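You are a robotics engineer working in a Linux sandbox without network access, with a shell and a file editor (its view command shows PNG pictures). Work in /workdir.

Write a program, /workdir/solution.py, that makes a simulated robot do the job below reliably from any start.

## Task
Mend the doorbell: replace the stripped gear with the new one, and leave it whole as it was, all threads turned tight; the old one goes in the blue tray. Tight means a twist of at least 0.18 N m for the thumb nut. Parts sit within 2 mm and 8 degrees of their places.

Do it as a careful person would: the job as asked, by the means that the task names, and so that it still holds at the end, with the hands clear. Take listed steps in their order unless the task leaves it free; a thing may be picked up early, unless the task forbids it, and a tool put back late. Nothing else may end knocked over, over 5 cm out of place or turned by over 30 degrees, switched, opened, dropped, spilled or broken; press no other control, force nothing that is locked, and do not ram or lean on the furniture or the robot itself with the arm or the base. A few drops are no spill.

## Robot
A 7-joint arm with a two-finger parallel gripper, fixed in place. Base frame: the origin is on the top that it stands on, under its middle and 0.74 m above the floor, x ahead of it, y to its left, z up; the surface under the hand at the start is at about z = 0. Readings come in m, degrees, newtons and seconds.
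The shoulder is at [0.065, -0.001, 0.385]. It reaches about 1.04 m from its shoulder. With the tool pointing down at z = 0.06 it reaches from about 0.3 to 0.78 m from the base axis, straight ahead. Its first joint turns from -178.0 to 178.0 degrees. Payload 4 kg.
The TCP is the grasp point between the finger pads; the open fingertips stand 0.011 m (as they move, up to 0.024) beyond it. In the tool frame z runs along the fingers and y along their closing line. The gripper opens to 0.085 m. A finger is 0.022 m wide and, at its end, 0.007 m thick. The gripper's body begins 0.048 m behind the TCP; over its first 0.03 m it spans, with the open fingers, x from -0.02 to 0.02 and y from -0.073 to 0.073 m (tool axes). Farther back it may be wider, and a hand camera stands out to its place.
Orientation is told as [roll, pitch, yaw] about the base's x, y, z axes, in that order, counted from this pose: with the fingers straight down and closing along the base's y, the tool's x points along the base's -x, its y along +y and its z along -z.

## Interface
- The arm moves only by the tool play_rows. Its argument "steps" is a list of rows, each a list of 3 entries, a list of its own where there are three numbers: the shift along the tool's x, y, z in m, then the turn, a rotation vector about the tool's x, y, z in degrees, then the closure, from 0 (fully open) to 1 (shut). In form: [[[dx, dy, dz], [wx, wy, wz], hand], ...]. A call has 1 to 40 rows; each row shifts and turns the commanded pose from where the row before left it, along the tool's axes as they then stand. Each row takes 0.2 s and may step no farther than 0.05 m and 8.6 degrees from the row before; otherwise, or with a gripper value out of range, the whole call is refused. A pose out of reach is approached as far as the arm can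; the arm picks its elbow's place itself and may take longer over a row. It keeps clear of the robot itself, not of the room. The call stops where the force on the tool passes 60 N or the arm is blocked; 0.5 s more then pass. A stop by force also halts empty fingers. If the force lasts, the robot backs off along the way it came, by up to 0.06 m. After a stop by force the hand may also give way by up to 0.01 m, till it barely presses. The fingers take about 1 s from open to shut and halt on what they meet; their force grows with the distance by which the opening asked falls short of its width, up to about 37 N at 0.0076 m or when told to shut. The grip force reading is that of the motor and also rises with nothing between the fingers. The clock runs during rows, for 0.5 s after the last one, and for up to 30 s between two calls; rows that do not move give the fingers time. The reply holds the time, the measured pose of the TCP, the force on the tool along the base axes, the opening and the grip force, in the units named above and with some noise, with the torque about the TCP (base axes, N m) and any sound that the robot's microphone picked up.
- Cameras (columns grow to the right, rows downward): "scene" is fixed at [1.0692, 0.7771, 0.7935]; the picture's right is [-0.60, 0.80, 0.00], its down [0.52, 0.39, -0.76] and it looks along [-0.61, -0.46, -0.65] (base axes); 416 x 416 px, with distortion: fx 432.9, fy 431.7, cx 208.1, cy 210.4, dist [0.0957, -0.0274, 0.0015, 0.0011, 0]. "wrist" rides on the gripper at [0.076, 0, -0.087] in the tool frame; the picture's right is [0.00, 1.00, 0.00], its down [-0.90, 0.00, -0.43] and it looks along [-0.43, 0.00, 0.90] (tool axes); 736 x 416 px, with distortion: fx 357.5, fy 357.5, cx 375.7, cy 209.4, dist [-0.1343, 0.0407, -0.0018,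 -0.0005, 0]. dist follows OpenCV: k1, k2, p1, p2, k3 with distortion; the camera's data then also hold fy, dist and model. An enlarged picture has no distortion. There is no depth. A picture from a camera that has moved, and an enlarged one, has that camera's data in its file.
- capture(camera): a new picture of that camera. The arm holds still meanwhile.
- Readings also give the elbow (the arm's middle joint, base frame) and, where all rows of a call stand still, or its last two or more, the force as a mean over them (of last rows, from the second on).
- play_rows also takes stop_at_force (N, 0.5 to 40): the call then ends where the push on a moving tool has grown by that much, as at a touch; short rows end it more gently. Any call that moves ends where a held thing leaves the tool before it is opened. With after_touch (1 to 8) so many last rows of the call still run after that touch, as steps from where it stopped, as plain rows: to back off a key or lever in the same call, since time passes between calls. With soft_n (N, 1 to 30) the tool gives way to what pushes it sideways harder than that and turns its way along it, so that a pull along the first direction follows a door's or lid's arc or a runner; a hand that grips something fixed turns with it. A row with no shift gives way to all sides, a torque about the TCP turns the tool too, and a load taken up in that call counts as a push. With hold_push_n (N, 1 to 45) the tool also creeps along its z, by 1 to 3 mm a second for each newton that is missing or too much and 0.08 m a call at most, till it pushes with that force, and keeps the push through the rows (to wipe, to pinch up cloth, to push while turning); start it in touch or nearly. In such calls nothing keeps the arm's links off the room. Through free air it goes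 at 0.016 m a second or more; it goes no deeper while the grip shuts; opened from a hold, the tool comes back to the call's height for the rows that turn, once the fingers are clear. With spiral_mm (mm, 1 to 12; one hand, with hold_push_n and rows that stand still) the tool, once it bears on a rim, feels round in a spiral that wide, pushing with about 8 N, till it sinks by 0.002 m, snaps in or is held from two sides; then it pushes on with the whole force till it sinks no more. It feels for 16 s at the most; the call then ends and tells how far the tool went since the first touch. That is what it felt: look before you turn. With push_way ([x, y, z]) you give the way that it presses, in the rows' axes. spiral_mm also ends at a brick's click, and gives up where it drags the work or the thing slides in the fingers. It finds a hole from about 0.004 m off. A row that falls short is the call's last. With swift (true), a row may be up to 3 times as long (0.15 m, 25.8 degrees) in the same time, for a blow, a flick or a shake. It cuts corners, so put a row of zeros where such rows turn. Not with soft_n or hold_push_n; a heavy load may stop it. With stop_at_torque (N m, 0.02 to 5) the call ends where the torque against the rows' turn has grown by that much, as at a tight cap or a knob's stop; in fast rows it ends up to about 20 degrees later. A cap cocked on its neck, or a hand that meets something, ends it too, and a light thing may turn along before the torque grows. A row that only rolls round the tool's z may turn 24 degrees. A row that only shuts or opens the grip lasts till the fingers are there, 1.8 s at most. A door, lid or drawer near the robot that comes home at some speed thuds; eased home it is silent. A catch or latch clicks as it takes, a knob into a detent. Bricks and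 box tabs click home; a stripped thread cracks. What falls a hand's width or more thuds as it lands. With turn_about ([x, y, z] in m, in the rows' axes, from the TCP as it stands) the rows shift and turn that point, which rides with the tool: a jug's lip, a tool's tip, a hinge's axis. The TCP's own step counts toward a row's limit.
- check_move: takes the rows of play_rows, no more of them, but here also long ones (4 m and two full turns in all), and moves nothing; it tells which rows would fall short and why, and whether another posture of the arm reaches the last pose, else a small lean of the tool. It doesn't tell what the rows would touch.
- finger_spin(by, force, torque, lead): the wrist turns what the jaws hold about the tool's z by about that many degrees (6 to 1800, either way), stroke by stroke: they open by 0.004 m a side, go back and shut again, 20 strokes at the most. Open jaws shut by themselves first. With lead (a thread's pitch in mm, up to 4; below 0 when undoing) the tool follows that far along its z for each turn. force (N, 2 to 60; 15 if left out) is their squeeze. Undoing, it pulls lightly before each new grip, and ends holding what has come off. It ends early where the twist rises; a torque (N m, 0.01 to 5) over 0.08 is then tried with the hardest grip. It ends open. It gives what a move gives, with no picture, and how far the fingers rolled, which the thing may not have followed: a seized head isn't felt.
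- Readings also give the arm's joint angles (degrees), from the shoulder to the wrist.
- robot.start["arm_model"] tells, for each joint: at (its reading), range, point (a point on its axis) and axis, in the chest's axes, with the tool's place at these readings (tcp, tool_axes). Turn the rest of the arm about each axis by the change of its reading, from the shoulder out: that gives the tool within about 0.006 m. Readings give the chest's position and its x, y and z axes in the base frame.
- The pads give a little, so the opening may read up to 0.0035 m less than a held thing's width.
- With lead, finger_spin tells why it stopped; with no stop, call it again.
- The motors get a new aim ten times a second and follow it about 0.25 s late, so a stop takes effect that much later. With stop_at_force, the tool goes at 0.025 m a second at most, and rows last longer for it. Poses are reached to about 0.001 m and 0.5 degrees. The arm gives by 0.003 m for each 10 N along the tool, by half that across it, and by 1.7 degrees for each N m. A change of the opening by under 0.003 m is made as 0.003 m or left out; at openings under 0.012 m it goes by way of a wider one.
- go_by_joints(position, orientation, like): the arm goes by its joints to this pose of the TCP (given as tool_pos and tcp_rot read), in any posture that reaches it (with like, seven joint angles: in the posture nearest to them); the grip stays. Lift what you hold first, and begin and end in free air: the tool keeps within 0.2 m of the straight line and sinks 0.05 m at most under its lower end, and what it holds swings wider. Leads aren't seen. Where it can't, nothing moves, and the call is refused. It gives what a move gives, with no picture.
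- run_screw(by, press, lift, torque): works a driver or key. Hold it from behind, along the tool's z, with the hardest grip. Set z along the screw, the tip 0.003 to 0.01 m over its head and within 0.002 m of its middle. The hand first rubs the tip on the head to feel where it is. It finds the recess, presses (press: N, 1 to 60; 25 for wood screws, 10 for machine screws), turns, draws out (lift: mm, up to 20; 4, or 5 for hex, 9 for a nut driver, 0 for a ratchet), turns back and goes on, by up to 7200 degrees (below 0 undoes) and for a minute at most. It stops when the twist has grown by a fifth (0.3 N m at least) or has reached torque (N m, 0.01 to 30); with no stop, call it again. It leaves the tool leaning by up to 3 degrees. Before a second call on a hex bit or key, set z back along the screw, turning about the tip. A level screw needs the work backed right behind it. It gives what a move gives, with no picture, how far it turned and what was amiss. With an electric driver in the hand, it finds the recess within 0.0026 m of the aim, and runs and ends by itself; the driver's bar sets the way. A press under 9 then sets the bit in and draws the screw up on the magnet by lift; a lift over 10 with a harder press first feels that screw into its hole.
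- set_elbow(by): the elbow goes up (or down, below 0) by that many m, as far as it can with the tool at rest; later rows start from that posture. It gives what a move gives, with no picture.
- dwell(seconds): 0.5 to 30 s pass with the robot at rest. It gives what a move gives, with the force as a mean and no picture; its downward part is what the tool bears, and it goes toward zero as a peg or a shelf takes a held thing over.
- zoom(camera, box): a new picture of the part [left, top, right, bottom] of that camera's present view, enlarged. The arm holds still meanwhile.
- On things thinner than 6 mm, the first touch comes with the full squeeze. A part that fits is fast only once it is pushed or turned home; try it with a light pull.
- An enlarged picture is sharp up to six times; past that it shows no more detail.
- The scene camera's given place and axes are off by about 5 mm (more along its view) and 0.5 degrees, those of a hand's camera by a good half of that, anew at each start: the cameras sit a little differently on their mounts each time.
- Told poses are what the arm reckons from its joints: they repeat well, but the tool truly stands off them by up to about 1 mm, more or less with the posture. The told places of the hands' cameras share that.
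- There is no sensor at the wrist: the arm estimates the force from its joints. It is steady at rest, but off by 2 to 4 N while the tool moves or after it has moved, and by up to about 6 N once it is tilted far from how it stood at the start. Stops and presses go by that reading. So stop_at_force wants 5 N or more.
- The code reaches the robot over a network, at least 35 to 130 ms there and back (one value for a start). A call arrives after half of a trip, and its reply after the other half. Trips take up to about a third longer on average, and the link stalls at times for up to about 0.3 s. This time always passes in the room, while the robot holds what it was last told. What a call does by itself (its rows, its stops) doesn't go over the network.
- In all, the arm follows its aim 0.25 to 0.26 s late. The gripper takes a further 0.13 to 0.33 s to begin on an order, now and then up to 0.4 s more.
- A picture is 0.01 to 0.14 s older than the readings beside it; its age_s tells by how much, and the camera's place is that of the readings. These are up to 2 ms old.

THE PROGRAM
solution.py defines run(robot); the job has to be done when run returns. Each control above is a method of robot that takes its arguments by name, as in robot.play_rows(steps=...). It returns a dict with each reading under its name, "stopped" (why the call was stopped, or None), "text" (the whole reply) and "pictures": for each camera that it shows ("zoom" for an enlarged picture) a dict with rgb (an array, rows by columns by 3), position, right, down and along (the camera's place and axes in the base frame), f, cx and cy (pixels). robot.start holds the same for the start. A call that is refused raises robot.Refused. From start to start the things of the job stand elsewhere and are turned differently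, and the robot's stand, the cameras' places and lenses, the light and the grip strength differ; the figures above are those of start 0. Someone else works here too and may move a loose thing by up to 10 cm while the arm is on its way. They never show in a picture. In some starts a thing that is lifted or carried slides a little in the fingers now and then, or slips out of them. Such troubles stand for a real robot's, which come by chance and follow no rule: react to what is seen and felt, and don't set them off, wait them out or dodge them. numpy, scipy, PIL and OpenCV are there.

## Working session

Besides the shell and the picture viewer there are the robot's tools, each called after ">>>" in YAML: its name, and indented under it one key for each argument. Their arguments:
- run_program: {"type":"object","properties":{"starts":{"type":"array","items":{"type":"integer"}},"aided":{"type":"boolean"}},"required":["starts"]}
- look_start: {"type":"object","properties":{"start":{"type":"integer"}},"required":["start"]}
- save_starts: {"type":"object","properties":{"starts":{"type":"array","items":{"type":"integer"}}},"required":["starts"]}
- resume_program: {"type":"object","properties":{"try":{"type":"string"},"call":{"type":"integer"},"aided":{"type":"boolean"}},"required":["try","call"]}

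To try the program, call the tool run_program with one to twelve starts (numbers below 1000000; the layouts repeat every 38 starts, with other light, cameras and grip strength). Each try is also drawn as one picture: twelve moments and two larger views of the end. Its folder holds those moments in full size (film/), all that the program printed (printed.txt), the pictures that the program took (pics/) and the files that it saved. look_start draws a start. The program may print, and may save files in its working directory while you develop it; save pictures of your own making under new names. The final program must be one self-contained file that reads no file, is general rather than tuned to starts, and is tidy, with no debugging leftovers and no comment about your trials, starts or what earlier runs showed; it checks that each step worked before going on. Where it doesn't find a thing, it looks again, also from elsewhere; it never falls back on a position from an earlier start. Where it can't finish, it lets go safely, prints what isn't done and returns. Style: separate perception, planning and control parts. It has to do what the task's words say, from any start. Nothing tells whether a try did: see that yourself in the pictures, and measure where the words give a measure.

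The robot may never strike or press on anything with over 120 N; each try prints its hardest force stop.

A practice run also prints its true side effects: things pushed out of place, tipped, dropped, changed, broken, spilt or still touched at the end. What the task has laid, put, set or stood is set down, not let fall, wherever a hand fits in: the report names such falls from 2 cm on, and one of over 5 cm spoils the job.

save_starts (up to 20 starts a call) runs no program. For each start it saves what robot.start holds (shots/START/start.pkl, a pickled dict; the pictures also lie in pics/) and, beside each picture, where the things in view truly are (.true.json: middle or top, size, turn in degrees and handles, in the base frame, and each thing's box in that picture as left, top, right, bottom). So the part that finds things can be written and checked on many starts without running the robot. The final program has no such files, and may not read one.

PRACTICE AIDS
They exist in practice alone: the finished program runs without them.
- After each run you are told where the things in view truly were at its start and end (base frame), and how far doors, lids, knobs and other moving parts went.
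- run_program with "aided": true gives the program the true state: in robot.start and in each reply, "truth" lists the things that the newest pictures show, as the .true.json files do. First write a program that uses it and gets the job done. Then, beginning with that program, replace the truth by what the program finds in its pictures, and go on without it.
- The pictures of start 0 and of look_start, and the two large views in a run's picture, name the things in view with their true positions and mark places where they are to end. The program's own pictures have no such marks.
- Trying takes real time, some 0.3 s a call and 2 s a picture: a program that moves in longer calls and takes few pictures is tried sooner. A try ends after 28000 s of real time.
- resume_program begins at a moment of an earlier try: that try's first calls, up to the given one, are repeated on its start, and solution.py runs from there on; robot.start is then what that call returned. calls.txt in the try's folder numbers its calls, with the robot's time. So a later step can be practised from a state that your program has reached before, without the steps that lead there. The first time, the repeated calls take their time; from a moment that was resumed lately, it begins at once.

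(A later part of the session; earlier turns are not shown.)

```bash
cd /workdir && cat dev/src/00_head.py dev/src/10_things.py dev/src/20_perception.py
```

```text
"""Mend the doorbell: take it apart, swap the stripped gear for the new one, and put it together.

The file has five parts: what is known of the things, perception, planning, control, and the job.
Lengths are in metres and angles in degrees, in the base frame unless said otherwise.
"""
import contextlib
import copy
import functools
import itertools
import math
from dataclasses import dataclass, replace

import cv2
import numpy as np
from scipy.optimize import least_squares
from scipy.spatial.transform import Rotation

UP = np.array([0.0, 0.0, 1.0])


class Failure(Exception):
    """The job can't go on."""


class Mishap(Failure):
    """A step went wrong, but may be tried again."""


def turn(axis, degrees):
    return Rotation.from_euler(axis, degrees, degrees=True).as_matrix()


def turn_about(axis, degrees):
    return Rotation.from_rotvec(degrees * np.asarray(axis, float), degrees=True).as_matrix()


def unit(vectors):
    return np.asarray(vectors) / np.linalg.norm(vectors, axis=-1, keepdims=True)


def between(a, b):
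    """The angle between two unit vectors."""
    return math.degrees(math.acos(max(-1.0, min(1.0, float(a @ b)))))


def wrap(angle, period=360.0):
    return (angle + period / 2) % period - period / 2


def heading(degrees):
    return np.array([math.cos(math.radians(degrees)), math.sin(math.radians(degrees))])


def bearing(vector):
    return math.degrees(math.atan2(vector[1], vector[0]))


def at(place, z):
    return np.array([place[0], place[1], z], float)


def apart(a, b):
    return math.hypot(a[0] - b[0], a[1] - b[1])


# ---------------------------------------------------------------------------------------------
# What is known of the things. A thing's origin is the middle of its foot.
# ---------------------------------------------------------------------------------------------

@dataclass(frozen=True, eq=False)
class Pose:
    p: np.ndarray
    R: np.ndarray

    @staticmethod
    def flat(place, z, yaw=0.0):
        return Pose(at(place, z), turn("z", yaw))

    @property
    def yaw(self):
        return bearing(self.R[:, 0])

    @property
    def lean(self):
        """The angle between z and the upward vertical."""
        return between(self.R[:, 2], UP)

    def __matmul__(self, other):
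        return Pose(self.p + self.R @ other.p, self.R @ other.R)

    def inverse(self):
        return Pose(-self.R.T @ self.p, self.R.T)

    def shifted(self, shift):
        return Pose(self.p + shift, self.R)

    def lifted_to(self, z):
        return Pose(at(self.p, z), self.R)

    def place(self, points):
        return self.p + points @ self.R.T


def outside(a, b):
    """The signed distance from a square corner, given how far beyond each of its sides."""
    return np.sqrt(np.maximum(a, 0) ** 2 + np.maximum(b, 0) ** 2) + np.minimum(np.maximum(a, b), 0)


@dataclass(frozen=True)
class Solid:
    """A convex body: a profile of (radius, z) swept round a rectangle with these half sides."""
    profile: tuple
    half: tuple = (0, 0)
    centre: tuple = (0, 0)

    def sides(self):
        """Each stretch of the profile: its two ends and its outward normal."""
        ends = np.array(self.profile)
        for a, b in zip(ends, ends[1:]):
            yield a, b, unit([b[1] - a[1], a[0] - b[0]])

    def distance(self, points):
        x, y = (np.abs(points[..., i] - self.centre[i]) - self.half[i] for i in (0, 1))
        radius, z = outside(x, y), points[..., 2]
        aside = np.max([(radius - a[0]) * n[0] + (z - a[1]) * n[1] for a, _, n in self.sides()], 0)
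        return outside(aside, np.maximum(self.profile[0][1] - z, z - self.profile[-1][1]))

    def hull(self):
        ways = np.array([heading(angle) for angle in range(5, 360, 10)])
        return np.array([at(self.centre + np.sign(way) * self.half + radius * way, z)
                         for radius, z in self.profile for way in ways])


def disc(radius, low, high, x=0.0):
    return Solid(((radius, low), (radius, high)), centre=(x, 0))


def block(length, width, low, high, x=0.0, y=0.0):
    return Solid(((0, low), (0, high)), (length / 2, width / 2), (x, y))


def chain(corners, z, step=0.001):
    """Points along a closed line of edges, each with the edge's way."""
    corners = np.asarray(corners, float)
    rows = []
    for a, b in zip(corners, np.roll(corners, -1, 0)):
        count = max(1, round(np.linalg.norm(b - a) / step))
        rows += [(*(a + (b - a) * (i + 0.5) / count), z, *unit(b - a), 0) for i in range(count)]
    return np.array(rows)


def polygon(radius, sides, z, step=0.001, x=0.0):
    return chain([radius * heading(360 * i / sides) + (x, 0) for i in range(sides)], z, step)


def ring(radius, z, sides=48, x=0.0):
    return polygon(radius / math.cos(math.pi / sides), sides, z, 1.0, x)


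def rectangle(length, width, z, step=0.001):
    return chain(np.array([(1, 1), (-1, 1), (-1, -1), (1, -1)]) * (length / 2, width / 2), z, step)


def square(side, z, step=0.001):
    return rectangle(side, side, z, step)


def uprights(radius, count, low, high, first=0.0):
    """Edges along the axis, at equal turns round it."""
    return [(*(radius * heading(first + 360 * i / count)), z, *UP)
            for i in range(count) for z in np.arange(low, high, 0.0015)]


def teeth(count, tip, z):
    flank = [(tip - 0.0047, 0.0015), (tip - 0.0023, 0.00135), (tip, 0.00035)]
    tooth = [(x, -y) for x, y in flank] + flank[::-1]
    return chain([turn("z", 360 * i / count)[:2, :2] @ corner
                  for i in range(count) for corner in tooth], z, 0.003)


class Shape:
    """A body made of solids, with its sharp edges and the round solids that show a contour."""

    def __init__(self, solids, edges=(), rounded=()):
        self.solids = (*solids, *rounded)
        self.edges = np.vstack([np.empty((0, 6)), *edges])
        self.bands = np.array([     # (radius, z) and the normal, at each millimetre of profile
            (*(a + (b - a) * t), *normal) for solid in rounded for a, b, normal in solid.sides()
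            for t in np.arange(0.0005, math.dist(a, b), 0.001) / math.dist(a, b)])
        self.hull = np.vstack([solid.hull() for solid in self.solids])
        self.middle = (self.hull.min(0) + self.hull.max(0)) / 2
        self.radius = np.linalg.norm(self.hull - self.middle, axis=1).max()

    @property
    def lever(self):
        """How far most edges lie from the axis."""
        return np.sort(np.hypot(*self.edges[:, :2].T))[3 * len(self.edges) // 4]

    def distance(self, points):
        return np.min([solid.distance(points) for solid in self.solids], axis=0)

    def contour(self, eye):
        """The points at which the line of sight grazes the round solids, with the contour's way."""
        radius, z, out, up = self.bands.reshape(-1, 4).T
        cos = (out * radius + up * (z - eye[2])) / (out * max(math.hypot(*eye[:2]), 1e-6))
        rows = []
        for side in (1, -1):
            angle = math.atan2(eye[1], eye[0]) + side * np.arccos(np.clip(cos, -1, 1))
            x, y = np.cos(angle), np.sin(angle)
            points = np.stack([radius * x, radius * y, z], -1)
            ways = np.cross(np.stack([out * x, out * y, up], -1), unit(eye - points))
            rows.append(np.hstack([points, ways])[np.abs(cos) < 1])
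        return np.vstack(rows)

    def outline(self, eye):
        """The points and ways of the edges that are seen from a place in the body's own frame."""
        return self.outline_from(*(0.015 * np.rint(eye / 0.015)))

    @functools.lru_cache(maxsize=1500)
    def outline_from(self, *eye):
        rows = np.vstack([self.edges, self.contour(np.array(eye))])
        depths = 0.001 * 1.6 ** np.arange(1, 9)[:, None, None]
        rays = rows[:, :3] + depths * unit(eye - rows[:, :3])
        return np.float32(rows[self.distance(rays).min(0) > -0.0002])


@dataclass(frozen=True)
class Band:
    """Where the fingers can take a part, closing across its axis."""
    z: float            # over the part's foot
    depth: float        # the fingertips reach this far past it
    width: float
    grips: tuple        # turns from the part's x to the tool's x
    x: float = 0.0      # from the part's axis


@dataclass(frozen=True, eq=False)
class Part:
    name: str
    shape: Shape
    colour: str
    symmetry: float     # the shape repeats after this turn
    bands: tuple        # it is put on the bell by the first; the others serve to shift it
    seat_z: float       # of its foot, in the whole bell
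    clear_z: float      # of its foot, just free of what it is put on

    @property
    def height(self):
        return 2 * self.shape.middle[2]

    @property
    def radius(self):
        return np.hypot(*self.shape.hull[:, :2].T).max()

    def middle(self, pose):
        return pose.place(self.shape.middle)

    def lowest(self, pose):
        return pose.place(self.shape.hull)[:, 2].min()

    def seated(self, pose):
        """The level pose at the height of its seat that is nearest to this one."""
        return Pose.flat(self.middle(pose), self.seat_z, pose.yaw)


NUT_SHAPE = Shape(
    [],
    [polygon(0.013, 12, 0.014), polygon(0.013, 12, 0.004), ring(0.008, 0, 32), ring(0.004, 0, 16)],
    [disc(0.008, 0, 0.004), disc(0.0125, 0.004, 0.014),
     Solid(((0.0088, 0.014), (0.0088, 0.017), (0.008, 0.0195), (0.0055, 0.023), (0.002, 0.0249)))])
GONG_SHAPE = Shape(
    [],
    [ring(0.012, 0.046), ring(0.013, 0.045), ring(0.013, 0.036), ring(0.0032, 0.046, 16),
     ring(0.0525, 0, 72), ring(0.051, 0, 72)],
    [Solid(((0.013, 0.036), (0.013, 0.045), (0.012, 0.046))),
     Solid(((0.0525, 0), (0.052, 0.008), (0.0485, 0.017), (0.042, 0.025), (0.03, 0.032),
            (0.013, 0.036)))])
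STRIKER_SHAPE = Shape(
    [block(0.0276, 0.0276, 0.0012, 0.0088), block(0.0766, 0.014, 0, 0.0025),
     *(disc(0.0079, 0.0025, 0.007, x) for x in (-0.0337, 0.0337)), disc(0.001, 0, 0.01)],
    [square(0.0276, 0.0091), square(0.0276, 0.0007), square(0.021, 0.01), square(0.021, 0),
     square(0.0182, 0.0088), square(0.0182, 0.0012),
     *(ring(r, z, sides, x) for x in (-0.0337, 0.0337) for r, z, sides in
       ((0.003, 0.0089, 16), (0.0079, 0.0067, 32))),
     [row for row in rectangle(0.0766, 0.014, 0.0005, 0.0015) if abs(row[0]) > 0.015]])
PINION_SHAPE = Shape(
    [disc(0.0115, 0, 0.0095), block(0.018, 0.018, 0.013, 0.022), block(0.016, 0.016, 0.022, 0.023),
     disc(0.0135, 0.004, 0.005)],
    [ring(0.0169, 0.0126, 72), ring(0.0169, 0.0094, 72), ring(0.0073, 0.023), ring(0.0073, 0),
     square(0.018, 0.022), square(0.016, 0.023), square(0.018, 0.0128), teeth(12, 0.0135, 0),
     uprights(0.0135, 12, 0.001, 0.008), uprights(0.0125, 4, 0.014, 0.022, 45)],
    [disc(0.0169, 0.0094, 0.0126)])
GEAR_SHAPE = Shape(
    [disc(0.018, 0.001, 0.007), disc(0.013, 0, 0.008)],
    [teeth(16, 0.018, z) for z in (0, 0.008)] + [square(0.0096, z, 0.0008) for z in (0, 0.008)]
    + [square(0.0074, z, 0.0008) for z in (0.001, 0.007)])

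ANY_WAY = tuple(range(0, 360, 15))
TOOTH_GAPS = tuple(11.25 * i for i in range(1, 32, 2))
BY_FLATS = tuple(grip for grip in TOOTH_GAPS if abs(wrap(grip, 90)) < 12)   # of a gear's hole
NUT = Part("thumb nut", NUT_SHAPE, "steel", 30,
           (Band(0.009, 0.0057, 0.025, ANY_WAY[1::2]),), 0.082, 0.0915)
GONG = Part("gong", GONG_SHAPE, "brass", 0, (Band(0.042, 0.0043, 0.026, ANY_WAY),), 0.036, 0.0915)
STRIKER = Part("striker", STRIKER_SHAPE, "red", 180,
               (*(Band(z, 0.0035, 0.028, (0, 180)) for z in (0.006, 0.003)),
                *(Band(0.0045, 0.003, 0.016, (0, 180), x) for x in (-0.0337, 0.0337))),
               0.040, 0.0915)
PINION = Part("pinion", PINION_SHAPE, "steel", 90,
              (Band(0.0185, 0.0035, 0.018, ANY_WAY[::6]), Band(0.0112, 0.005, 0.034, ANY_WAY)),
              0.027, 0.0915)
NEW_GEAR = Part("new gear", GEAR_SHAPE, "brass", 90,
                (Band(0.0045, 0.0035, 0.0355, BY_FLATS), Band(0.0045, 0.0035, 0.0355, TOOTH_GAPS)),
                0.027, 0.037)
OLD_GEAR = replace(NEW_GEAR, name="stripped gear", colour="brown")

BOARD_TOP, PLATE_TOP, POST_TOP = 0.019, 0.024, 0.092
BASE = Shape(
    [block(0.168, 0.136, 0, BOARD_TOP), block(0.222, 0.022, 0, 0.006), disc(0.059, 0, PLATE_TOP)],
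    [rectangle(0.168, 0.136, BOARD_TOP, 0.003)])
POST = Shape([disc(0.007, 0, 0.072), disc(0.003, 0, POST_TOP)])
SPINDLE = Shape([block(0.007, 0.007, 0, 0.036)])
GEAR_DISTANCE = 0.029           # from the post to the spindle
PITCH = 0.001                   # of the nut's thread
THREAD_TURN = 6 * 360 + 9       # from tight to free

TRAY_SIZE = (0.14, 0.10)
TRAY_FLOOR, TRAY_RIM = 0.004, 0.025
TRAY = Shape([block(*TRAY_SIZE, 0, TRAY_FLOOR),
              *(block(0.008, TRAY_SIZE[1], 0, TRAY_RIM, x=x) for x in (-0.067, 0.067)),
              *(block(TRAY_SIZE[0], 0.008, 0, TRAY_RIM, y=y) for y in (-0.047, 0.047))])

SHEET_WIDTH, SHEET_HEIGHT = 0.42, 0.265     # the leaflet, which leans back on a stand
SHEET_LEAN, SHEET_DEPTH = 0.134, 0.195


# ---------------------------------------------------------------------------------------------
# Perception
# ---------------------------------------------------------------------------------------------

CELL = 0.003        # of a map of the table
SURE = 0.075        # the least score at which a fitted outline is taken for the part
FAIRLY_SURE = 0.06  # in each of several views


def sample(image, pixels):
    pixels = pixels.astype(np.float32)
    return cv2.remap(image, pixels[..., 0], pixels[..., 1], cv2.INTER_LINEAR)


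class View:
    """A picture with its camera; mount corrects the camera's place, along its own axes."""

    def __init__(self, picture, mount=(0, 0, 0), opening=None):
        self.rgb = np.asarray(picture["rgb"])
        self.axes = np.array([picture["right"], picture["down"], picture["along"]], float)
        self.origin = np.array(picture["position"], float) + np.array(mount) @ self.axes
        self.focal = np.array([picture["f"], picture.get("fy", picture["f"])], float)
        self.middle = np.array([picture["cx"], picture["cy"]], float)
        self.dist = picture.get("dist")
        self.opening = opening      # of the fingers, where they are in the picture
        self._edges = {}

    def slopes(self, points):
        local = (np.asarray(points) - self.origin) @ self.axes.T
        depth = np.maximum(local[..., 2], 1e-3)
        return local[..., 0] / depth, local[..., 1] / depth

    def project(self, points):
        x, y = self.slopes(points)
        if self.dist is not None:
            k1, k2, p1, p2, k3 = self.dist
            r2 = np.minimum(x * x + y * y, 2.5)
            gain = 1 + r2 * (k1 + r2 * (k2 + r2 * k3))
            x, y = (x * gain + 2 * p1 * x * y + p2 * (r2 + 2 * x * x),
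                    y * gain + p1 * (r2 + 2 * y * y) + 2 * p2 * x * y)
        return np.stack([x, y], -1) * self.focal + self.middle

    def shows(self, points):
        """Which points lie in the picture and clear of the fingers."""
        size = np.array(self.rgb.shape[1::-1])
        shown = (np.abs(self.project(points) - size / 2) < size / 2 - 2).all(-1)
< truncated lines 382-415 >
...onward[:, 0] - pixels[:, 0], pixels[:, 1] - onward[:, 1])
        depths = (places - self.origin) @ self.axes[2]
        centres = self.project(places)
        layout = np.vstack([(pixels - self.project(middle)).ravel(), np.tile(np.eye(2), len(rows))])
        spots = np.float32(np.c_[depths.mean() / depths, centres]) @ np.float32(layout)
        blur = 0.6 * max(step, 0.00025) * self.focal[0] / depths.mean()
        spots = spots.reshape(len(places), -1, 2)
        field = cv2.remap(self.edges(blur), spots, None, cv2.INTER_LINEAR)
        normals = np.float32(np.c_[np.cos(angle), np.sin(angle)])
        return field.reshape(len(places), -1) @ normals.ravel() / len(rows)


def steps(span, step):
    count = math.ceil(span / step - 1e-6)
    return np.arange(-count, count + 1) * step


def lattice(middle, step, shift, upward=UP, rise=0.0):
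    """Places round middle: a step apart to the side, and a step times upward apart in height."""
    sideways = np.stack(np.meshgrid(steps(shift, step), steps(shift, step), [0]), -1)
    heights = steps(rise / upward[2], step)[:, None] * upward
    return middle + (sideways.reshape(-1, 1, 3) + heights).reshape(-1, 3)


@dataclass(frozen=True)
class Matcher:
    """Lays a shape on the edges of some views. Its poses are those of the shape's middle.

    The shape is free to shift sideways, and may be free to rise along a way, to spin about its
    own z, and to tilt about hinges, which are ways in the base frame.
    """
    views: list
    shape: Shape
    upward: np.ndarray
    rises: bool
    spins: bool
    hinges: tuple

    def angle(self, step):
        """The turn that moves the shape's edges by about a step."""
        return math.degrees(step / self.shape.lever)

    def scan(self, places, turns, step, each=1):
        """Scores with their poses, best first, with so many for each of the turns."""
        found = []
        for R in turns:
            scores = np.mean([view.support(self.shape, places, R, step) for view in self.views], 0)
            found += [(float(scores[i]), Pose(places[i], R)) for i in np.argsort(-scores)[:each]]
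        return ranked(found)

    def distinct(self, found, step, most):
        """The first so many poses that differ from one another by more than a few steps."""
        poses = []
        for _, pose in found:
            if not any(np.linalg.norm(pose.p - other.p) < 2.5 * step
                       and np.abs(pose.R - other.R).max() * self.shape.lever < 2.5 * step
                       for other in poses):
                poses.append(pose)
            if len(poses) == most:
                break
        return poses

    def climb(self, pose, step):
        """Moves a pose uphill by a few steps; gives its new score and the new pose."""
        def look(pose, axis, angles):
            rise = 2 * step * self.upward[2] * self.rises
            turns = [turn_about(axis, angle) @ pose.R for angle in angles]
            return self.scan(lattice(pose.p, step, 2 * step, self.upward, rise), turns, step)[0]

        angles = steps(2, 1) * self.angle(step)
        for _ in range(2 if self.hinges else 1):
            for hinge in self.hinges:
                _, pose = look(pose, hinge, angles)
            score, pose = look(pose, pose.R[:, 2], angles if self.spins else [0])
        return score, pose

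    def aligned(self, pose, step):
        """The matcher with each camera shifted a little, so that all views agree on the pose."""
        places = lattice(pose.p, step, 0.003)
        views = [copy.copy(view) for view in self.views]
        for view in views:
            seen = places[view.support(self.shape, places, pose.R, step).argmax()]
            view.origin = view.origin + pose.p - seen
        return replace(self, views=views)

    def weighed(self, found):
        """The scores, raised for those poses that account for more edges, best first."""
        def weight(pose):
            return sum(len(view.outline(self.shape, pose.p, pose.R)) for view in self.views) ** 0.5

        return ranked((score * weight(pose), pose) for score, pose in found)

    def foot(self, pose):
        return Pose(pose.place(-self.shape.middle), pose.R)


def ranked(found):
    return sorted(found, key=lambda entry: -entry[0])


def best(fits):
    return max(fits, key=lambda entry: entry[1])


def fit(view, shape, guess, shift, spin=0.0, rise=0.0, tilt=0.0, hinges=()):
    """The pose near guess at which the shape lies best on the picture's edges, and its score.

    It may lie off by shift to the side, by rise in height, by spin about its own z, and by tilt
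    about each of the hinges.
    """
    middle = guess.place(shape.middle)
    ray = middle - view.origin
    matcher = Matcher([view], shape, 4 * ray / ray[2], rise > 0, spin > 0, tuple(hinges))
    step = min(0.0015, max(0.0007, shift / 16))
    turns = [guess.R @ turn("z", angle) for angle in steps(spin, matcher.angle(step))]
    for hinge in hinges:
        turns = [turn_about(hinge, angle) @ R
                 for angle in steps(tilt, 2 * matcher.angle(step)) for R in turns]
    found = matcher.scan(lattice(middle, step, shift, matcher.upward, rise), turns, step, 8)
    for most in (9, 3, 1, 1):
        poses = matcher.distinct(found, step, most)
        step /= 2
        found = ranked(matcher.climb(pose, step) for pose in poses)
    score, pose = found[0]
    return matcher.foot(pose), score


def attitudes(part, angle):
    """Turns that cover, so far apart, the ways in which a part may lie; a list for each lean."""
    leans = np.linspace(0, 180, 2 * round(90 / angle) + 1)
    rolls = {STRIKER: np.arange(0, 180, angle), PINION: (0, 22.5, 45, 67.5)}.get(part, (0,))
    if part.shape is GEAR_SHAPE:
        leans, rolls = leans[leans < 91], (0, 7.5, 15)
    if part is STRIKER:
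        leans = leans[np.abs(leans - 90) > 45]
    return [[turn_about(at(heading(way), 0), lean) @ turn("z", roll) for roll in rolls
             for way in np.linspace(0, 360, max(1, round(360 * heading(lean)[1] / angle)), False)]
            for lean in leans]


def locate(views, part, point):
    """The pose of a part that lies in any way at a point or over it, and its worst view's score."""
    step, angle = (0.002, 10) if part.radius > 0.03 else (0.0015, 15)
    matcher = Matcher(views, part.shape, 1.5 * UP, True, part.symmetry > 0, tuple(np.eye(3)))
    places = lattice(point + 0.013 * UP, step, 8 * step, matcher.upward, 0.017)
    seeds = [seed for turns in attitudes(part, angle)
             for seed in matcher.distinct(matcher.scan(places, turns, step, 4), step, 4)]
    seeds = matcher.weighed(matcher.climb(seed, step / 2) for seed in seeds)

    def polish(pose):
        for fine in (0.0008, 0.0005, 0.0003, 0.0002):
            score, pose = matcher.aligned(pose, fine).climb(pose, fine)
        return score, pose

    _, pose = matcher.weighed(map(polish, matcher.distinct(seeds, step, 10)))[0]
    if part.symmetry == 90:     # the teeth repeat sooner than the whole, and the ends look alike
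        flips = (0, 180) if part is PINION else (180 * (pose.lean > 90),)
        turns = [turn("x", flip) @ turn("z", 7.5 * i) for flip in flips for i in range(12)]
        _, pose = matcher.weighed(polish(Pose(pose.p, pose.R @ R)) for R in turns)[0]
    scores = [view.support(part.shape, pose.p[None], pose.R, 0.0002)[0]
              for view in matcher.aligned(pose, 0.0002).views]
    return matcher.foot(pose), min(scores)


def base_yaw(views, place):
    """How the bell's board is turned, from views of all of it."""
    matcher = Matcher(views, BASE, UP, False, True, ())
    turns = [turn("z", yaw) for yaw in range(0, 180, 2)]
    _, pose = matcher.scan(lattice(at(place, BASE.middle[2]), 0.002, 0.004), turns, 0.002)[0]
    return matcher.climb(pose, 0.001)[1].yaw


def solve_mount(views, poses, z):
    """From one thing at height z seen from all sides: its place, the mount's error, the misfit."""
    def misfit(x):
        return np.ravel([pose.p + x[2:] @ view.axes - at(x, z) for view, pose in zip(views, poses)])

    solution = least_squares(misfit, np.r_[poses[0].p[:2], 0, 0, 0])
    return solution.x[:2], solution.x[2:], float(np.abs(solution.fun).max())


def share(mask, inner, outer):
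    """For each cell of a map, the mean of mask over the ring between these radii around it."""
    count = int(outer / CELL)
    distance = np.hypot(*np.mgrid[-count:count + 1, -count:count + 1]) * CELL
    kernel = ((distance >= inner) & (distance <= outer)).astype(np.float32)
    return cv2.filter2D(mask.astype(np.float32), -1, kernel / kernel.sum(),
                        borderType=cv2.BORDER_CONSTANT)


class Grid:
    """The cells of a square map."""

    def __init__(self, centre, half):
        self.line = steps(half, CELL)
        self.centre = np.array(centre[:2], float)
        self.xy = np.stack(np.meshgrid(self.line, self.line), -1) + self.centre

    def plane(self, z):
        return np.dstack([self.xy, np.full(self.xy.shape[:2], z)])

    def distance(self, place):
        return np.linalg.norm(self.xy - place[:2], axis=-1)

    def read(self, values, points):
        index = np.rint((points[..., :2] - self.xy[0, 0]) / CELL).astype(int)
        index = np.clip(index, 0, len(self.line) - 1)
        return values[index[..., 1], index[..., 0]]

    def peaks(self, score, least, spacing, most=3):
        """The places of the highest scores over least, a spacing apart, best first."""
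        for _ in range(most):
            if score.max() > least:
                place = self.xy[np.unravel_index(score.argmax(), score.shape)]
                score = np.where(self.distance(place) < spacing, -1, score)
                yield place


def spot_bell(view):
    """The likely places of the bell in a wide view, best first: a brass disc on brown wood."""
    grid = Grid((0, 0), 0.9)
    warm, yellow, _ = cv2.split(view.hues())
    common = np.percentile(yellow, 75)
    masks = (yellow > common + 0.08, (yellow < common - 0.04) & (warm > np.percentile(warm, 75)))
    brass, brown = (sample(mask.astype(np.float32), view.project(grid.plane(z)))
                    * view.shows(grid.plane(z)) for mask, z in zip(masks, (0.05, 0.02)))
    score = share(brass, 0, 0.05) - share(brass, 0.07, 0.11)
    score *= np.sqrt(np.maximum(share(brown, 0.06, 0.10), 0) + 0.02)
    return grid.peaks(score * (grid.distance((0, 0)) < 0.85), 0.25, 0.1)


COLOURS = {     # by hues taken relative to those of the table
    "table": lambda warm, yellow, bright: (np.abs(warm) < 0.17) & (np.abs(yellow) < 0.04)
    & (bright > -0.8) & (bright < 0.45),
    "paper": lambda warm, yellow, bright: (warm < -0.2) & (warm > -0.6) & (yellow > -0.08)
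    & (bright > -0.25),
    "steel": lambda warm, yellow, bright: (warm < -0.14) & (warm > -0.65) & (bright > -0.42),
    "brass": lambda warm, yellow, bright: yellow > 0.06,
    "brown": lambda warm, yellow, bright: (warm > 0.03) & (np.abs(yellow) < 0.06) & (bright < -0.6),
    "red": lambda warm, yellow, bright: (yellow < -0.25) & (warm > 0.2),
    "blue": lambda warm, yellow, bright: warm < -0.58,
}


def table_hues(view, bell):
    """The hues of the bare table: those of most of what lies round the bell."""
    points = np.array([[at(bell + radius * heading(angle), 0) for angle in range(0, 360, 3)]
                       for radius in (0.12, 0.14, 0.16)])
    return np.median(sample(view.hues(), view.project(points))[view.shows(points)], axis=0)


class Mosaic:
    """Views from the hand's camera, laid on a map of the table."""

    def __init__(self, views, wood, centre, half):
        self.views = views
        self.grid = Grid(centre, half)
        self.hues = []
        for view in views:
            hues = view.hues() - wood
            table = COLOURS["table"](hues[..., 0], hues[..., 1], 0)
            if table.any():
                hues[..., 2] -= np.median(hues[..., 2][table])
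            self.hues.append(hues)

    def seen(self, z=0.0):
        return np.any([view.shows(self.grid.plane(z)) for view in self.views], axis=0)

    def coloured(self, colour, z=0.0, grid=None):
        """For each cell at this height, the share of its views in which it has this colour."""
        points = (grid or self.grid).plane(z)
        hits, looks = np.zeros((2, *points.shape[:2]), np.float32)
        for view, hues in zip(self.views, self.hues):
            shown = view.shows(points)
            mask = COLOURS[colour](*cv2.split(hues)).astype(np.float32)
            hits += sample(mask, view.project(points)) * shown
            looks += shown
        return hits / np.maximum(looks, 1)

    def spot(self, part, z, allowed):
        """The likely places of a part with its middle at height z, best first."""
        mask = self.coloured(part.colour, z) * allowed
        core = min(part.radius, 0.018) if part is not GONG else part.radius
        score = share(mask, 0, core) - share(mask, part.radius + 0.008, part.radius + 0.02)
        return self.grid.peaks(score, 0.2, part.radius + 0.015, 4)

    def best_box(self, maps, half, yaws):
        """The pose and score of the best match; maps(x, y) gives pairs of a map and its mask."""
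        line = steps(half, CELL)
        cells = np.stack(np.meshgrid(line, line), -1)
        most, pose = -math.inf, None
        for yaw in yaws:
            score = sum(cv2.filter2D(values, -1, mask / mask.sum(), borderType=cv2.BORDER_CONSTANT)
                        for values, mask in maps(cells @ heading(yaw), cells @ heading(yaw + 90)))
            if score.max() > most:
                most = float(score.max())
                pose = Pose.flat(self.grid.xy.reshape(-1, 2)[score.argmax()], 0, yaw)
        return pose, most

    def tray(self):
        """The tray's likeliest pose, and a score that is 1 where all of it is seen."""
        z = 0.8 * TRAY_RIM
        blue = (2 * self.coloured("blue", z) - 1) * self.seen(z)

        def maps(x, y):
            beyond = np.maximum(np.abs(x) - TRAY_SIZE[0] / 2, np.abs(y) - TRAY_SIZE[1] / 2)
            return (blue, beyond < 0), (-np.maximum(blue, 0), (beyond > 0) & (beyond < 0.015))

        return self.best_box(maps, 0.11, range(0, 180, 3))

    def leaflet(self):
        """The middle of the leaflet's front edge, with y pointing back; None where there's none."""
        table = self.coloured("table")
        sheet = cv2.morphologyEx(self.coloured("paper"), cv2.MORPH_CLOSE, np.ones((15, 15))) - table
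        half = SHEET_WIDTH / 2

        def maps(x, y):
            behind = (np.abs(x) < half) & (y > 0) & (y < 0.05)
            before = (np.abs(x) < half) & (y > -0.03) & (y < 0)
            ends = (np.abs(np.abs(x) - half) < 0.03) & (y > 0.002) & (y < 0.014)
            return ((sheet, behind), (table, before),
                    (table, ends & ~behind), (-table, ends & behind))

        pose, score = self.best_box(maps, half + 0.05, range(0, 360, 2))
        return pose if score > 1.5 else None
```

```bash
cd /workdir && cat dev/src/30_planning.py dev/src/40_control.py
```

```text
# ---------------------------------------------------------------------------------------------
# Planning
# ---------------------------------------------------------------------------------------------

SHOULDER = np.array([0.06, 0.0, 0.385])
UPPER_ARM, FOREARM, HAND_LENGTH = 0.421, 0.314, 0.31
LEAST_STRETCH, FULL_STRETCH = 0.25, 0.708       # from the shoulder to the wrist's middle
WRIST_BEND, WRIST_TURN = 108, 150
TIP = 0.0235            # the fingertips stand this far beyond the TCP
HALF_FINGER, FULL_OPENING, WRIST_RADIUS = 0.011, 0.085, 0.05
SLACK = 0.014           # the fingers pass a part this much wider than they grip it
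PAD_CORNERS = ((0.004, 0.005), (0.006, 0.0015), (0.008, 0.0025))    # off the middle, behind the tip
MOST_TILT = 60
GONG_TILT = 72          # what it takes to set down a gong so that it falls on its rim
CLUTTER_TOP = 0.03      # taken for the height of whatever the map shows that isn't table
LOOSE_TOP = 0.051       # over any part that lies on the table
HIGH = 0.33             # the hand passes over the leaflet at this height


def tool_pose(place, z, facing, tilt=0.0):
    """The fingers down and the camera on the side of facing, to which the fingers lean by tilt."""
    return Pose(at(place, z), turn("z", facing) @ turn("y", -tilt) @ np.diag([1.0, -1.0, -1.0]))


def tilt_of(tool):
    return 180 - tool.lean


def upright(tool):
    return tool_pose(tool.p, tool.p[2], tool.yaw)


def is_steep(tool):
    return tilt_of(tool) > MOST_TILT + 3


def drawn_back(tool):
    """A tilted tool, moved back at the same height."""
    return tool.shifted(-0.09 * tool.R[:, 2] * (1, 1, 0))


def outward(place):
    """The bearing of a place from the shoulder."""
    return bearing(np.asarray(place)[:2] - SHOULDER[:2])


def across(pose):
    """The way to face, of the two at right angles to a thing's x, that turns the wrist less."""
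    return outward(pose.p) + wrap(pose.yaw + 90 - outward(pose.p), 180)


def wrist_turn(tool):
    """How far the tool is turned from facing outward."""
    return wrap(tool.yaw - outward(tool.p))


def wrist(tool):
    return tool.p - HAND_LENGTH * tool.R[:, 2]


def in_reach(tool, spare=0.0):
    """Whether the arm gets there with its elbow up."""
    reach = wrist(tool) - SHOULDER
    stretch = np.linalg.norm(reach)
    if not LEAST_STRETCH + spare < stretch < FULL_STRETCH - spare:
        return False
    droop = math.acos((stretch ** 2 + FOREARM ** 2 - UPPER_ARM ** 2) / (2 * stretch * FOREARM))
    forearm = turn_about(unit(np.cross(UP, reach)), math.degrees(droop)) @ unit(reach)
    return (between(forearm, tool.R[:, 2]) < WRIST_BEND and apart(wrist(tool), SHOULDER) > 0.24
            and abs(wrist_turn(tool)) <= WRIST_TURN - tilt_of(tool) / 2)


def nearest_in_reach(place, z):
    """The place nearest to this one over which the upright tool can stand at height z."""
    far = math.sqrt((FULL_STRETCH - 0.02) ** 2 - (z + HAND_LENGTH - SHOULDER[2]) ** 2)
    return SHOULDER[:2] + np.clip(apart(place, SHOULDER), 0.32, far) * heading(outward(place))


def righted(tool):
    """The upright tool in this one's place, or as near to it as the arm reaches."""
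    if in_reach(upright(tool)):
        return upright(tool)
    return tool_pose(nearest_in_reach(tool.p, tool.p[2]), tool.p[2], tool.yaw)


def path(a, b, step, angle):
    """Tool poses from after a up to b, at most a step and an angle apart.

    The turn about the vertical goes the way that keeps the wrist within its range.
    """
    swing = wrist_turn(b) - wrist_turn(a) + wrap(outward(b.p) - outward(a.p))
    first = turn("z", -a.yaw) @ a.R
    bend = Rotation.from_matrix(first.T @ turn("z", -b.yaw) @ b.R).as_rotvec()
    turning = abs(swing) + math.degrees(np.linalg.norm(bend))
    count = max(1, math.ceil(max(np.linalg.norm(b.p - a.p) / step, turning / angle)))
    return [Pose(a.p + t * (b.p - a.p),
                 turn("z", a.yaw + t * swing) @ first @ Rotation.from_rotvec(t * bend).as_matrix())
            for t in np.arange(1, count + 1) / count]


def finger_points(opening):
    """Points on both faces of the fingers, in the tool's frame."""
    z = np.linspace(-0.048, TIP, 10)
    inner = np.full_like(z, opening / 2)
    thickness = (0.073 - opening / 2, 0.032, 0.018, 0.007)
    outer = inner + np.interp(z, (-0.048, -0.025, 0.005, TIP), thickness)
    x = np.interp(z, (-0.025, 0.005), (0.02, HALF_FINGER))
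    return np.vstack([np.c_[i * x, j * y, z] for y in (inner, (inner + outer) / 2, outer)
                      for i in (-1, 0, 1) for j in (-1, 1)])


def low_corner(tool):
    """The lower end of the edge that the fingertips make when they are shut."""
    return tool.place(np.array([-math.copysign(HALF_FINGER, tool.R[2, 0]), 0, TIP]))


BODY_POINTS = np.array(     # on the gripper's palm and sides, the camera and the wrist
    [(x, y, -0.048) for x in steps(0.02, 0.01) for y in steps(0.07, 0.01)]
    + [(x, y, -0.08) for x in (-0.04, 0.04) for y in steps(0.06, 0.02)]
    + list(itertools.product((0.055, 0.075, 0.095), steps(0.045, 0.015), (-0.07, -0.11)))
    + [at(WRIST_RADIUS * heading(angle), z)
       for angle in range(0, 360, 30) for z in np.linspace(-0.08, -0.36, 12)])


def hand_points(opening):
    return np.vstack([finger_points(opening), BODY_POINTS])


def arm_points(tool, hand):
    """The hand's points at a pose of the tool, and points under the forearm."""
    forearm = wrist(tool) + np.linspace(0, 0.4, 9)[:, None] * (SHOULDER - wrist(tool))
    return np.vstack([tool.place(hand), forearm - 0.045 * UP])


class Room:
    """What stands on the table: a map of it, and the poses of the things that are known."""

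    def __init__(self, base, mosaic):
        self.grid = Grid(base.p, 0.75)
        self.leaflet = mosaic.leaflet()
        self.fixed = {BASE: base}
        self.parts = {}     # those that aren't held
        self.centre_bell(base.lifted_to(NUT.seat_z))
        self.plain = self.distance(BASE, self.grid.plane(0)) < 0.012
        self.uncluttered = None
        self.add_map(mosaic)
        self.bare = self.distances(mosaic.coloured("table", grid=self.grid) > 0.7, 3)
        self.inland = self.distances(self.plain > 0.5, 9)       # from edges and big things

    def add_map(self, mosaic):
        """Whatever any map has shown as table, tray or brass is no clutter."""
        shares = [mosaic.coloured(colour, grid=self.grid) for colour in ("table", "blue", "brass")]
        self.plain = np.maximum(self.plain, sum(shares))
        self.uncluttered = self.distances(self.plain > 0.15, 3)

    def centre_bell(self, nut):
        """Puts the whole bell under its nut."""
        self.bell = nut.p[:2]
        self.fixed[BASE] = self.fixed[POST] = base = Pose(at(nut.p, 0), self.fixed[BASE].R)
        self.parts.update({part: base.lifted_to(part.seat_z) for part in (GONG, PINION)})
        self.parts[NUT] = nut

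    @staticmethod
    def distances(free, speck):
        """For each cell, how far the nearest patch lies that isn't free and is no mere speck."""
        free = cv2.morphologyEx(free.astype(np.uint8), cv2.MORPH_CLOSE, np.ones((speck, speck)))
        free = np.pad(free[1:-1, 1:-1], 1)
        return (cv2.distanceTransform(free, cv2.DIST_L2, 5) - 0.5) * CELL

    def bodies(self, but=None):
        yield from self.fixed.items()
        yield from ((part.shape, pose) for part, pose in self.parts.items() if part is not but)

    def distance(self, shape, points):
        return shape.distance(self.fixed[shape].inverse().place(points))

    def ground(self, points):
        """The height of what a part would lie on at these places."""
        z = np.zeros(points.shape[:-1])
        for shape, level in ((TRAY, TRAY_FLOOR), (BASE, BOARD_TOP), (BASE, PLATE_TOP)):
            z[self.distance(shape, points * (1, 1, 0) + (level - 0.001) * UP) < 0] = level
        return z

    def skims(self, tool):
        """Whether the tool is tilted, with a corner of its fingers just over the ground."""
        corner = low_corner(tool)
        return tilt_of(tool) > 5 and corner[2] - self.ground(corner) < 0.004

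    def post_gap(self, tool):
        """How far the wrist is from the post's tip, which could slip between the hand's points."""
        x, y, z = tool.inverse().place(at(self.bell, POST_TOP))
        return outside(math.hypot(x, y) - WRIST_RADIUS, z + 0.075)

    def leaflet_gap(self, points):
        """How far points are from the leaflet and its stand."""
        if self.leaflet is None:
            return np.full(points.shape[:-1], 1.0)
        x, y, z = np.moveaxis(self.leaflet.inverse().place(points), -1, 0)
        front = (SHEET_LEAN * z - SHEET_HEIGHT * y) / math.hypot(SHEET_LEAN, SHEET_HEIGHT)
        aside = np.maximum(np.abs(x) - SHEET_WIDTH / 2, 0)
        return np.hypot(aside, np.max([front, y - SHEET_DEPTH, z - SHEET_HEIGHT, 0 * z], axis=0))

    def gap(self, points, but=None, most=0.01):
        """How far points are from the low things, up to a limit; the table doesn't count."""
        clutter = np.hypot(self.grid.read(self.uncluttered, points),
                           np.maximum(points[..., 2] - CLUTTER_TOP, 0))
        gap = np.minimum(clutter, most)
        for shape, pose in self.bodies(but):
            local = pose.inverse().place(points)
            near = np.linalg.norm(local - shape.middle, axis=-1) < shape.radius + most
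            if near.any():
                gap[near] = np.minimum(gap[near], shape.distance(local[near]))
        return gap

    def headroom(self, points):
        """How far points have to rise to pass freely over the low things."""
        rise = LOOSE_TOP - points[:, 2].min()
        for shape, pose in self.bodies():
            hull, middle = pose.place(shape.hull), pose.place(shape.middle)
            spread = np.linalg.norm((hull - middle)[:, :2], axis=1).max()
            near = np.linalg.norm((points - middle)[:, :2], axis=1) < max(spread + 0.02, 0.055)
            if near.any():
                rise = max(rise, hull[:, 2].max() + 0.012 - points[near, 2].min())
        return rise

    def hover(self, part, pose):
        """How far a part at this pose is over the nearest likely support."""
        middle = part.middle(pose)
        lowest = min(pose.place(part.shape.hull), key=lambda point: point[2])
        levels = list(self.ground(np.array([middle, lowest])))
        seat = SPINDLE if part.shape is GEAR_SHAPE else POST
        if seat in self.fixed and apart(middle, self.fixed[seat].p) < 0.006:
            levels.append(part.seat_z)
        return min((lowest[2] - level for level in levels), key=abs)

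    def at_rest(self, part, pose):
        """A measured pose, set level where it nearly is, and down on a support that is near."""
        if pose.lean < 7:
            middle = part.middle(pose)
            pose = Pose.flat(middle, middle[2] - part.height / 2, pose.yaw)
        hover = self.hover(part, pose)
        return pose.shifted(-hover * UP) if abs(hover) < 0.005 else pose

    def hiding_places(self, part, mosaic):
        """Where a map shows a part's colour that nothing known accounts for, likeliest first."""
        cells = mosaic.grid.plane(0)
        ground = self.ground(cells)
        on_table = (self.grid.read(self.uncluttered, cells) > 0) & (self.distance(BASE, cells) > 0)
        allowed = (self.leaflet_gap(cells) > 0) & (on_table | (ground > 0))
        for other, pose in self.parts.items():
            if other.colour == part.colour:
                allowed &= mosaic.grid.distance(other.middle(pose)) > other.radius + 0.004
        return [at(place, self.ground(at(place, 0)) + part.height / 2)
                for place in mosaic.spot(part, ground + part.height / 2, allowed)]

    def neighbours(self, part, pose):
        """The parts that were laid aside and now lie close to this one."""
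        return [other for other, there in self.parts.items()
                if other is not OLD_GEAR and apart(there.p, self.bell) > 2 * GEAR_DISTANCE
                and apart(there.p, pose.p) < part.radius + other.radius + 0.02]


def footing(part, hold, tool):
    """The height of what meets the ground first: the held part or a fingertip."""
    return min(part.lowest(tool @ hold), low_corner(tool)[2])


def resting_tilt(part, hold):
    """The tool's tilt that sets a held part down most nearly upright, and the part's lean then."""
    if abs(hold.R[1, 2]) > 0.7:     # held by its ends
        return 0, 90
    swing = math.degrees(math.atan2(hold.R[0, 2], -hold.R[2, 2]))
    most = GONG_TILT if part is GONG else MOST_TILT
    for tilt in np.linspace(np.clip(swing, -most, most), 0, 13):
        tool = tool_pose((0, 0), 0, 0, tilt)
        if tool.place(BODY_POINTS)[:, 2].min() > footing(part, hold, tool) + 0.012:
            break
    return tilt, abs(swing - tilt)


def resting_tool(part, hold, spot, facing):
    """The tool's pose at which a held part stands on a spot."""
    tool = tool_pose((0, 0), 0, facing, resting_tilt(part, hold)[0])
    return tool.shifted(spot - at(part.middle(tool @ hold), footing(part, hold, tool)))


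@dataclass(frozen=True, eq=False)
class Grasp:
    width: float
    grip: float     # the turn about the part's axis
    hold: Pose      # of the part in the tool's frame
    plain: bool     # by the part's first band, with the fingers along its axis
    cost: float

    def tool(self, pose):
        return pose @ self.hold.inverse()


@functools.cache
def grasps(part):
    """All ways to hold a part; those cost less that let it be set upright with a deep grip."""
    found = []

    def add(width, tool, grips, cost, hollow=False):
        fingers = np.vstack([finger_points(width + extra) for extra in (0.003, SLACK)])
        if hollow or part.shape.distance(tool.place(fingers)).min() > 0.0004:
            cost += 5 * (cost > 0) + resting_tilt(part, tool.inverse())[1] / 2
            found.extend(Grasp(width, grip, (Pose.flat((0, 0), 0, grip) @ tool).inverse(),
                               cost < 1, cost) for grip in grips)

    for rank, band in enumerate(part.bands):
        pads = [(0, band.depth), *PAD_CORNERS, *((-x, depth) for x, depth in PAD_CORNERS)]
        for swing, (x, depth) in itertools.product(range(-170, 180, 10), pads):
            tool = tool_pose((band.x, 0), band.z, 0, swing) @ Pose.flat((-x, 0), depth - TIP)
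            add(band.width, tool, band.grips, rank + abs(swing) / 20 + 700 * abs(x))
    if part.radius < 0.02:
        for side in (90, -90):
            tool = Pose(part.shape.middle, turn("x", side)) @ Pose.flat((0, 0), 0.007 - TIP)
            add(part.height, tool, ANY_WAY, 5)
    if part is GONG:    # where it lies on its back, it is pinched by its wall
        for y in (-0.051, 0.051):
            tool = tool_pose((0, y), 0.005, 0, 130) @ Pose.flat((-0.0045, 0), 0.008 - TIP)
            add(0.005, tool, ANY_WAY, 5, hollow=True)
    return found


def plan_grasp(room, part, pose, liked=None, shunned=()):
    """The best grasp of a part where it lies, or None. Tools near the shunned ones come last."""
    options = []
    for grasp in grasps(part):
        tool = grasp.tool(pose)
        if tilt_of(tool) < MOST_TILT and abs(tool.R[2, 1]) < 0.6:
            cost = (grasp.cost + tilt_of(tool) / 8 + abs(wrist_turn(tool)) / 100
                    + 2 * (liked is not None and grasp.grip != liked)
                    + 12 * sum(np.abs(tool.R - other.R).max() < 0.3 for other in shunned))
            options.append((cost, grasp, tool))
    least, chosen = math.inf, None
    for cost, grasp, tool in sorted(options, key=lambda option: option[0]):
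        if cost >= least:
            break
        back = tool.shifted(-0.08 * tool.R[:, 2])
        within = tool.place(finger_points(0.5 * grasp.width))
        if not (in_reach(tool) and in_reach(back) and room.post_gap(tool) > 0
                and room.distance(TRAY, within).min() > 0):
            continue
        coming = arm_points(tool, hand_points(grasp.width + SLACK))
        coming = np.vstack([coming, coming - 0.03 * tool.R[:, 2]])
        points = np.vstack([coming, tool.place(finger_points(grasp.width))])
        tall = room.leaflet_gap(points).min()
        if points[:, 2].min() < 0.0005 or tall < 0.006 or room.gap(points, part).min() < 0.0005:
            continue
        side_room = room.gap(coming + 0.007 * UP, part).min()
        cost += 300 * max(0.025 - tall, 0) + 1500 * max(0.007 - side_room, 0)
        if cost < least:
            least, chosen = cost, grasp
    return chosen


def plan_spot(room, part, hold, opening, facing, shunned=()):
    """A spot on bare table near the bell for a held part, and the way that the tool then faces."""
    cells = room.grid.plane(0.005)
    spare = np.minimum(room.bare, room.gap(cells, most=0.1) - 0.012) - max(part.radius, 0.03)
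    cost = room.grid.distance(room.bell) + 4 * np.maximum(0.03 - spare, 0)
    cost += 2 * np.maximum(0.13 - room.inland, 0)
    for place in shunned:
        spare[room.grid.distance(place) < 0.04] = 0
    for place in room.grid.peaks(np.where(spare > 0.004, 2 - cost, 0), 0, 0.015, 400):
        for change in sorted(range(-180, 180, 15), key=abs):
            tool = resting_tool(part, hold, at(place, 0), facing + change)
            poses, hand = [tool, tool.shifted(0.08 * UP), upright(tool)], hand_points(opening)
            if is_steep(tool):
                poses, hand = [*poses, drawn_back(tool)], hand_points(FULL_OPENING)
            if all(in_reach(pose, 0.01) and room.leaflet_gap(arm_points(pose, hand)).min() > 0.03
                   and min(room.post_gap(pose), *room.gap(pose.place(hand))) > 0.008
                   for pose in poses):
                return at(place, 0), facing + change
    raise Failure(f"there is no free place for the {part.name}")


def along(route):
    return [route[0]] + [pose for leg in zip(route, route[1:]) for pose in path(*leg, 0.02, 15)]


def clearing(room, corners, hand, loaded):
    """Routes by way of the corners that lift the hand's points over the low things, best first.

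    A load is carried no higher than is needed at each place, so that it can't fall far.
    """
    track = along([pose.lifted_to(0) for pose in corners])
    heights = [room.headroom(pose.place(hand)) for pose in track]
    if loaded:
        low = [pose.lifted_to(z) for pose, z in zip(track, heights)]
        for end in (0, -1):
            low[end] = corners[end].lifted_to(max(heights[end], corners[end].p[2]))
        yield low
    yield [pose.lifted_to(max(*heights, pose.p[2])) for pose in corners]


def plan_route(room, start, goal, hand, loaded):
    """Tool poses that lead the hand's points over the low things and round the leaflet to goal.

    Where it can, the tool is tilted only at the two ends, as swinging it about winds up the wrist.
    """
    def leaflet_gap(poses):
        return room.leaflet_gap(np.vstack([arm_points(pose, hand) for pose in poses])).min()

    first, last = righted(start), righted(goal)
    middle = at((start.p + goal.p) / 2, min(start.p[2], goal.p[2]))
    asides = [Pose(middle + at(size * heading(angle), 0), last.R)
              for size in (0.06, 0.12, 0.18) for angle in range(0, 360, 45)]
    for detour in [[first, last], [last], [first], []] + [[aside] for aside in asides]:
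        for route in clearing(room, [start, *detour, goal], hand, loaded):
            poses = along(route)
            needed = min(0.025, 0.8 * leaflet_gap([route[0], route[-1]]))
            if all(map(in_reach, poses[1:-1])) and leaflet_gap(poses) >= needed:
                return route + [goal]
    top = HIGH - TIP - min(pose.lifted_to(0).place(hand)[:, 2].min() for pose in (start, goal))
    ends = [pose.lifted_to(top) for pose in (start, goal)]
    return [*filter(in_reach, ends[:1]), *map(righted, ends), *filter(in_reach, ends[1:]), goal]


# ---------------------------------------------------------------------------------------------
# Control
# ---------------------------------------------------------------------------------------------

def reported_pose(reply):
    R = Rotation.from_euler("xyz", reply["tcp_rot"], degrees=True).as_matrix()
    return Pose(np.array(reply["tool_pos"], float), R @ np.diag([-1.0, 1.0, -1.0]))


class Arm:
    """Moves to poses. The robot takes steps from its last aim, so that aim is kept track of."""

    def __init__(self, robot):
        self.robot = robot
        self.reply = robot.start
        self.aim = self.pose
        self.closure = 0.0
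        self.held = None        # the part in the fingers
        self.hold = None        # its pose in the tool's frame
        self.held_width = 0.0
        self.parted = None      # the pose in which a part last left them

    @property
    def pose(self):
        return reported_pose(self.reply)

    @property
    def width(self):
        return self.reply["gripper_width"]

    @property
    def carried(self):
        return self.pose @ self.hold

    def carrying(self, pose):
        """The tool's pose that brings the held part to this one."""
        return pose @ self.hold.inverse()

    @property
    def wound(self):
        """Whether tilting the tool has left the elbow far to one side, or the wrist turned over."""
        angles = self.reply["joint angles"]
        return tilt_of(self.aim) < 5 and (abs(angles[2]) > 62 or abs(angles[4]) > 100)

    def trust_readings(self, weight=1.0):
        """Moves the reckoned aim toward the pose that the robot reports."""
        pose = self.pose
        error = Rotation.from_matrix(self.aim.R.T @ pose.R).as_rotvec()
        self.aim = Pose(self.aim.p + weight * (pose.p - self.aim.p),
                        self.aim.R @ Rotation.from_rotvec(weight * error).as_matrix())

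    def take(self, part, hold):
        self.held, self.hold, self.held_width = part, hold, self.width

    def lose(self):
        if self.held:
            self.held, self.parted = None, self.carried

    def check_load(self):
        gone = "left the tool" in (self.reply["stopped"] or "")
        if self.held and (gone or self.width < self.held_width - 0.004):
            part = self.held
            self.lose()
            self.trust_readings()
            raise Mishap(f"the {part.name} slipped out of the fingers")

    def play(self, rows, **stops):
        """Runs the rows, and tells whether they were stopped."""
        for i in range(0, len(rows), 40):
            self.reply = self.robot.play_rows(steps=rows[i:i + 40], **stops)
            self.check_load()
            if self.reply["stopped"]:
                return True
        return False

    def rows_to(self, poses):
        rows = []
        for pose in poses:
            step = self.aim.inverse() @ pose
            twist = Rotation.from_matrix(step.R).as_rotvec(degrees=True)
            rows.append([step.p.tolist(), twist.tolist(), self.closure])
            self.aim = pose
        return rows

    def move(self, *goals):
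        """Goes through free air by way of the goals."""
        poses, step = [self.aim], 0.02 if self.held else 0.045
        for goal in goals:
            if np.linalg.norm(goal.p - poses[-1].p) + np.abs(goal.R - poses[-1].R).max() > 1e-6:
                poses += path(poses[-1], goal, step, 8.2)
        if len(poses) == 1:
            return
        stopped = self.play(self.rows_to(poses[1:]))
        off = np.linalg.norm(self.pose.p - self.aim.p)
        self.trust_readings(1.0 if stopped or off > 0.003 else 0.35)
        if stopped or off > 0.02:
            raise Mishap("the arm didn't get through")

    def unwind(self, place):
        """Goes by the joints to the plainest posture, with the tool upright and facing outward."""
        self.reply = self.robot.go_by_joints(
            position=place.tolist(), orientation=[0, 0, wrap(outward(place) + 180)],
            like=[outward(place), 20, 0, 90, 0, 70, 0])
        self.trust_readings()
        self.check_load()

    def settle(self, goal):
        """Goes to a goal that has to be met closely."""
        for _ in range(3):
            self.move(goal)
            if apart(self.pose.p, goal.p) < 0.0006:
                break

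    def feel(self, way, goal, force, beyond=0.0):
        """Feels its way straight on till it is level with goal, or that far beyond it.

        Gives how far short of goal it ended. A touch that comes early is tried a second time.
        """
        for _ in range(2):
            end = self.aim.shifted(way * (way @ (goal.p - self.aim.p) + beyond))
            stopped = self.play(self.rows_to(path(self.aim, end, 0.004, 8)), stop_at_force=force)
            short = way @ (goal.p - self.pose.p)
            if stopped:
                self.aim = self.aim.shifted(way * (way @ (self.pose.p - self.aim.p)))
            if not stopped or short < 0.002:
                break
        return short

    def roll(self, degrees):
        """Turns the tool about its own z."""
        count = math.ceil(abs(degrees) / 23)
        self.aim = Pose(self.aim.p, self.aim.R @ turn("z", degrees))
        if self.play([[[0, 0, 0], [0, 0, degrees / count], self.closure]] * count):
            self.trust_readings()

    def open(self, width):
        self.lose()
        if self.closure != 1 - width / FULL_OPENING:
            self.closure = 1 - width / FULL_OPENING
            self.play([[[0, 0, 0], [0, 0, 0], self.closure]])

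    def shut(self, width):
        """Shuts the fingers, and tells whether they met something of this width."""
        self.closure = 1.0
        self.play([[[0, 0, 0], [0, 0, 0], self.closure]])
        return -0.0045 < self.width - width < 0.003

    def twist_home(self, torque, pitch):
        """Turns what lies between the fingers, and tells whether the twist rose to the torque."""
        self.reply = self.robot.finger_spin(by=60, force=60, torque=torque, lead=1000 * pitch)
        self.trust_readings()
        self.closure = 1 - self.width / FULL_OPENING
        return "torque asked" in self.reply["text"]


class Camera:
    """The camera on the hand."""

    def __init__(self, arm):
        self.arm = arm
        self.mount = np.zeros(3)
        self.first = View(arm.robot.start["pictures"]["wrist"])
        self.first_pose = arm.pose

    def wide(self):
        reply = self.arm.robot.capture(camera="wrist")
        return View(reply["pictures"]["wrist"], self.mount, self.arm.width)

    def close(self, point, radius):
        """An enlarged view of what lies within radius of a point."""
        point = (self.first_pose @ self.arm.pose.inverse()).place(point)
        size = np.array(self.first.rgb.shape[1::-1])
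        pixels = radius * self.first.focal[0] / np.linalg.norm(point - self.first.origin)
        half = size * np.clip(pixels / size[1], 1 / 12, 1 / 2)
        middle = np.clip(self.first.project(point), half, size - half)
        box = np.r_[middle - half, middle + half].tolist()
        return View(self.arm.robot.zoom(camera="wrist", box=box)["pictures"]["zoom"], self.mount)
```

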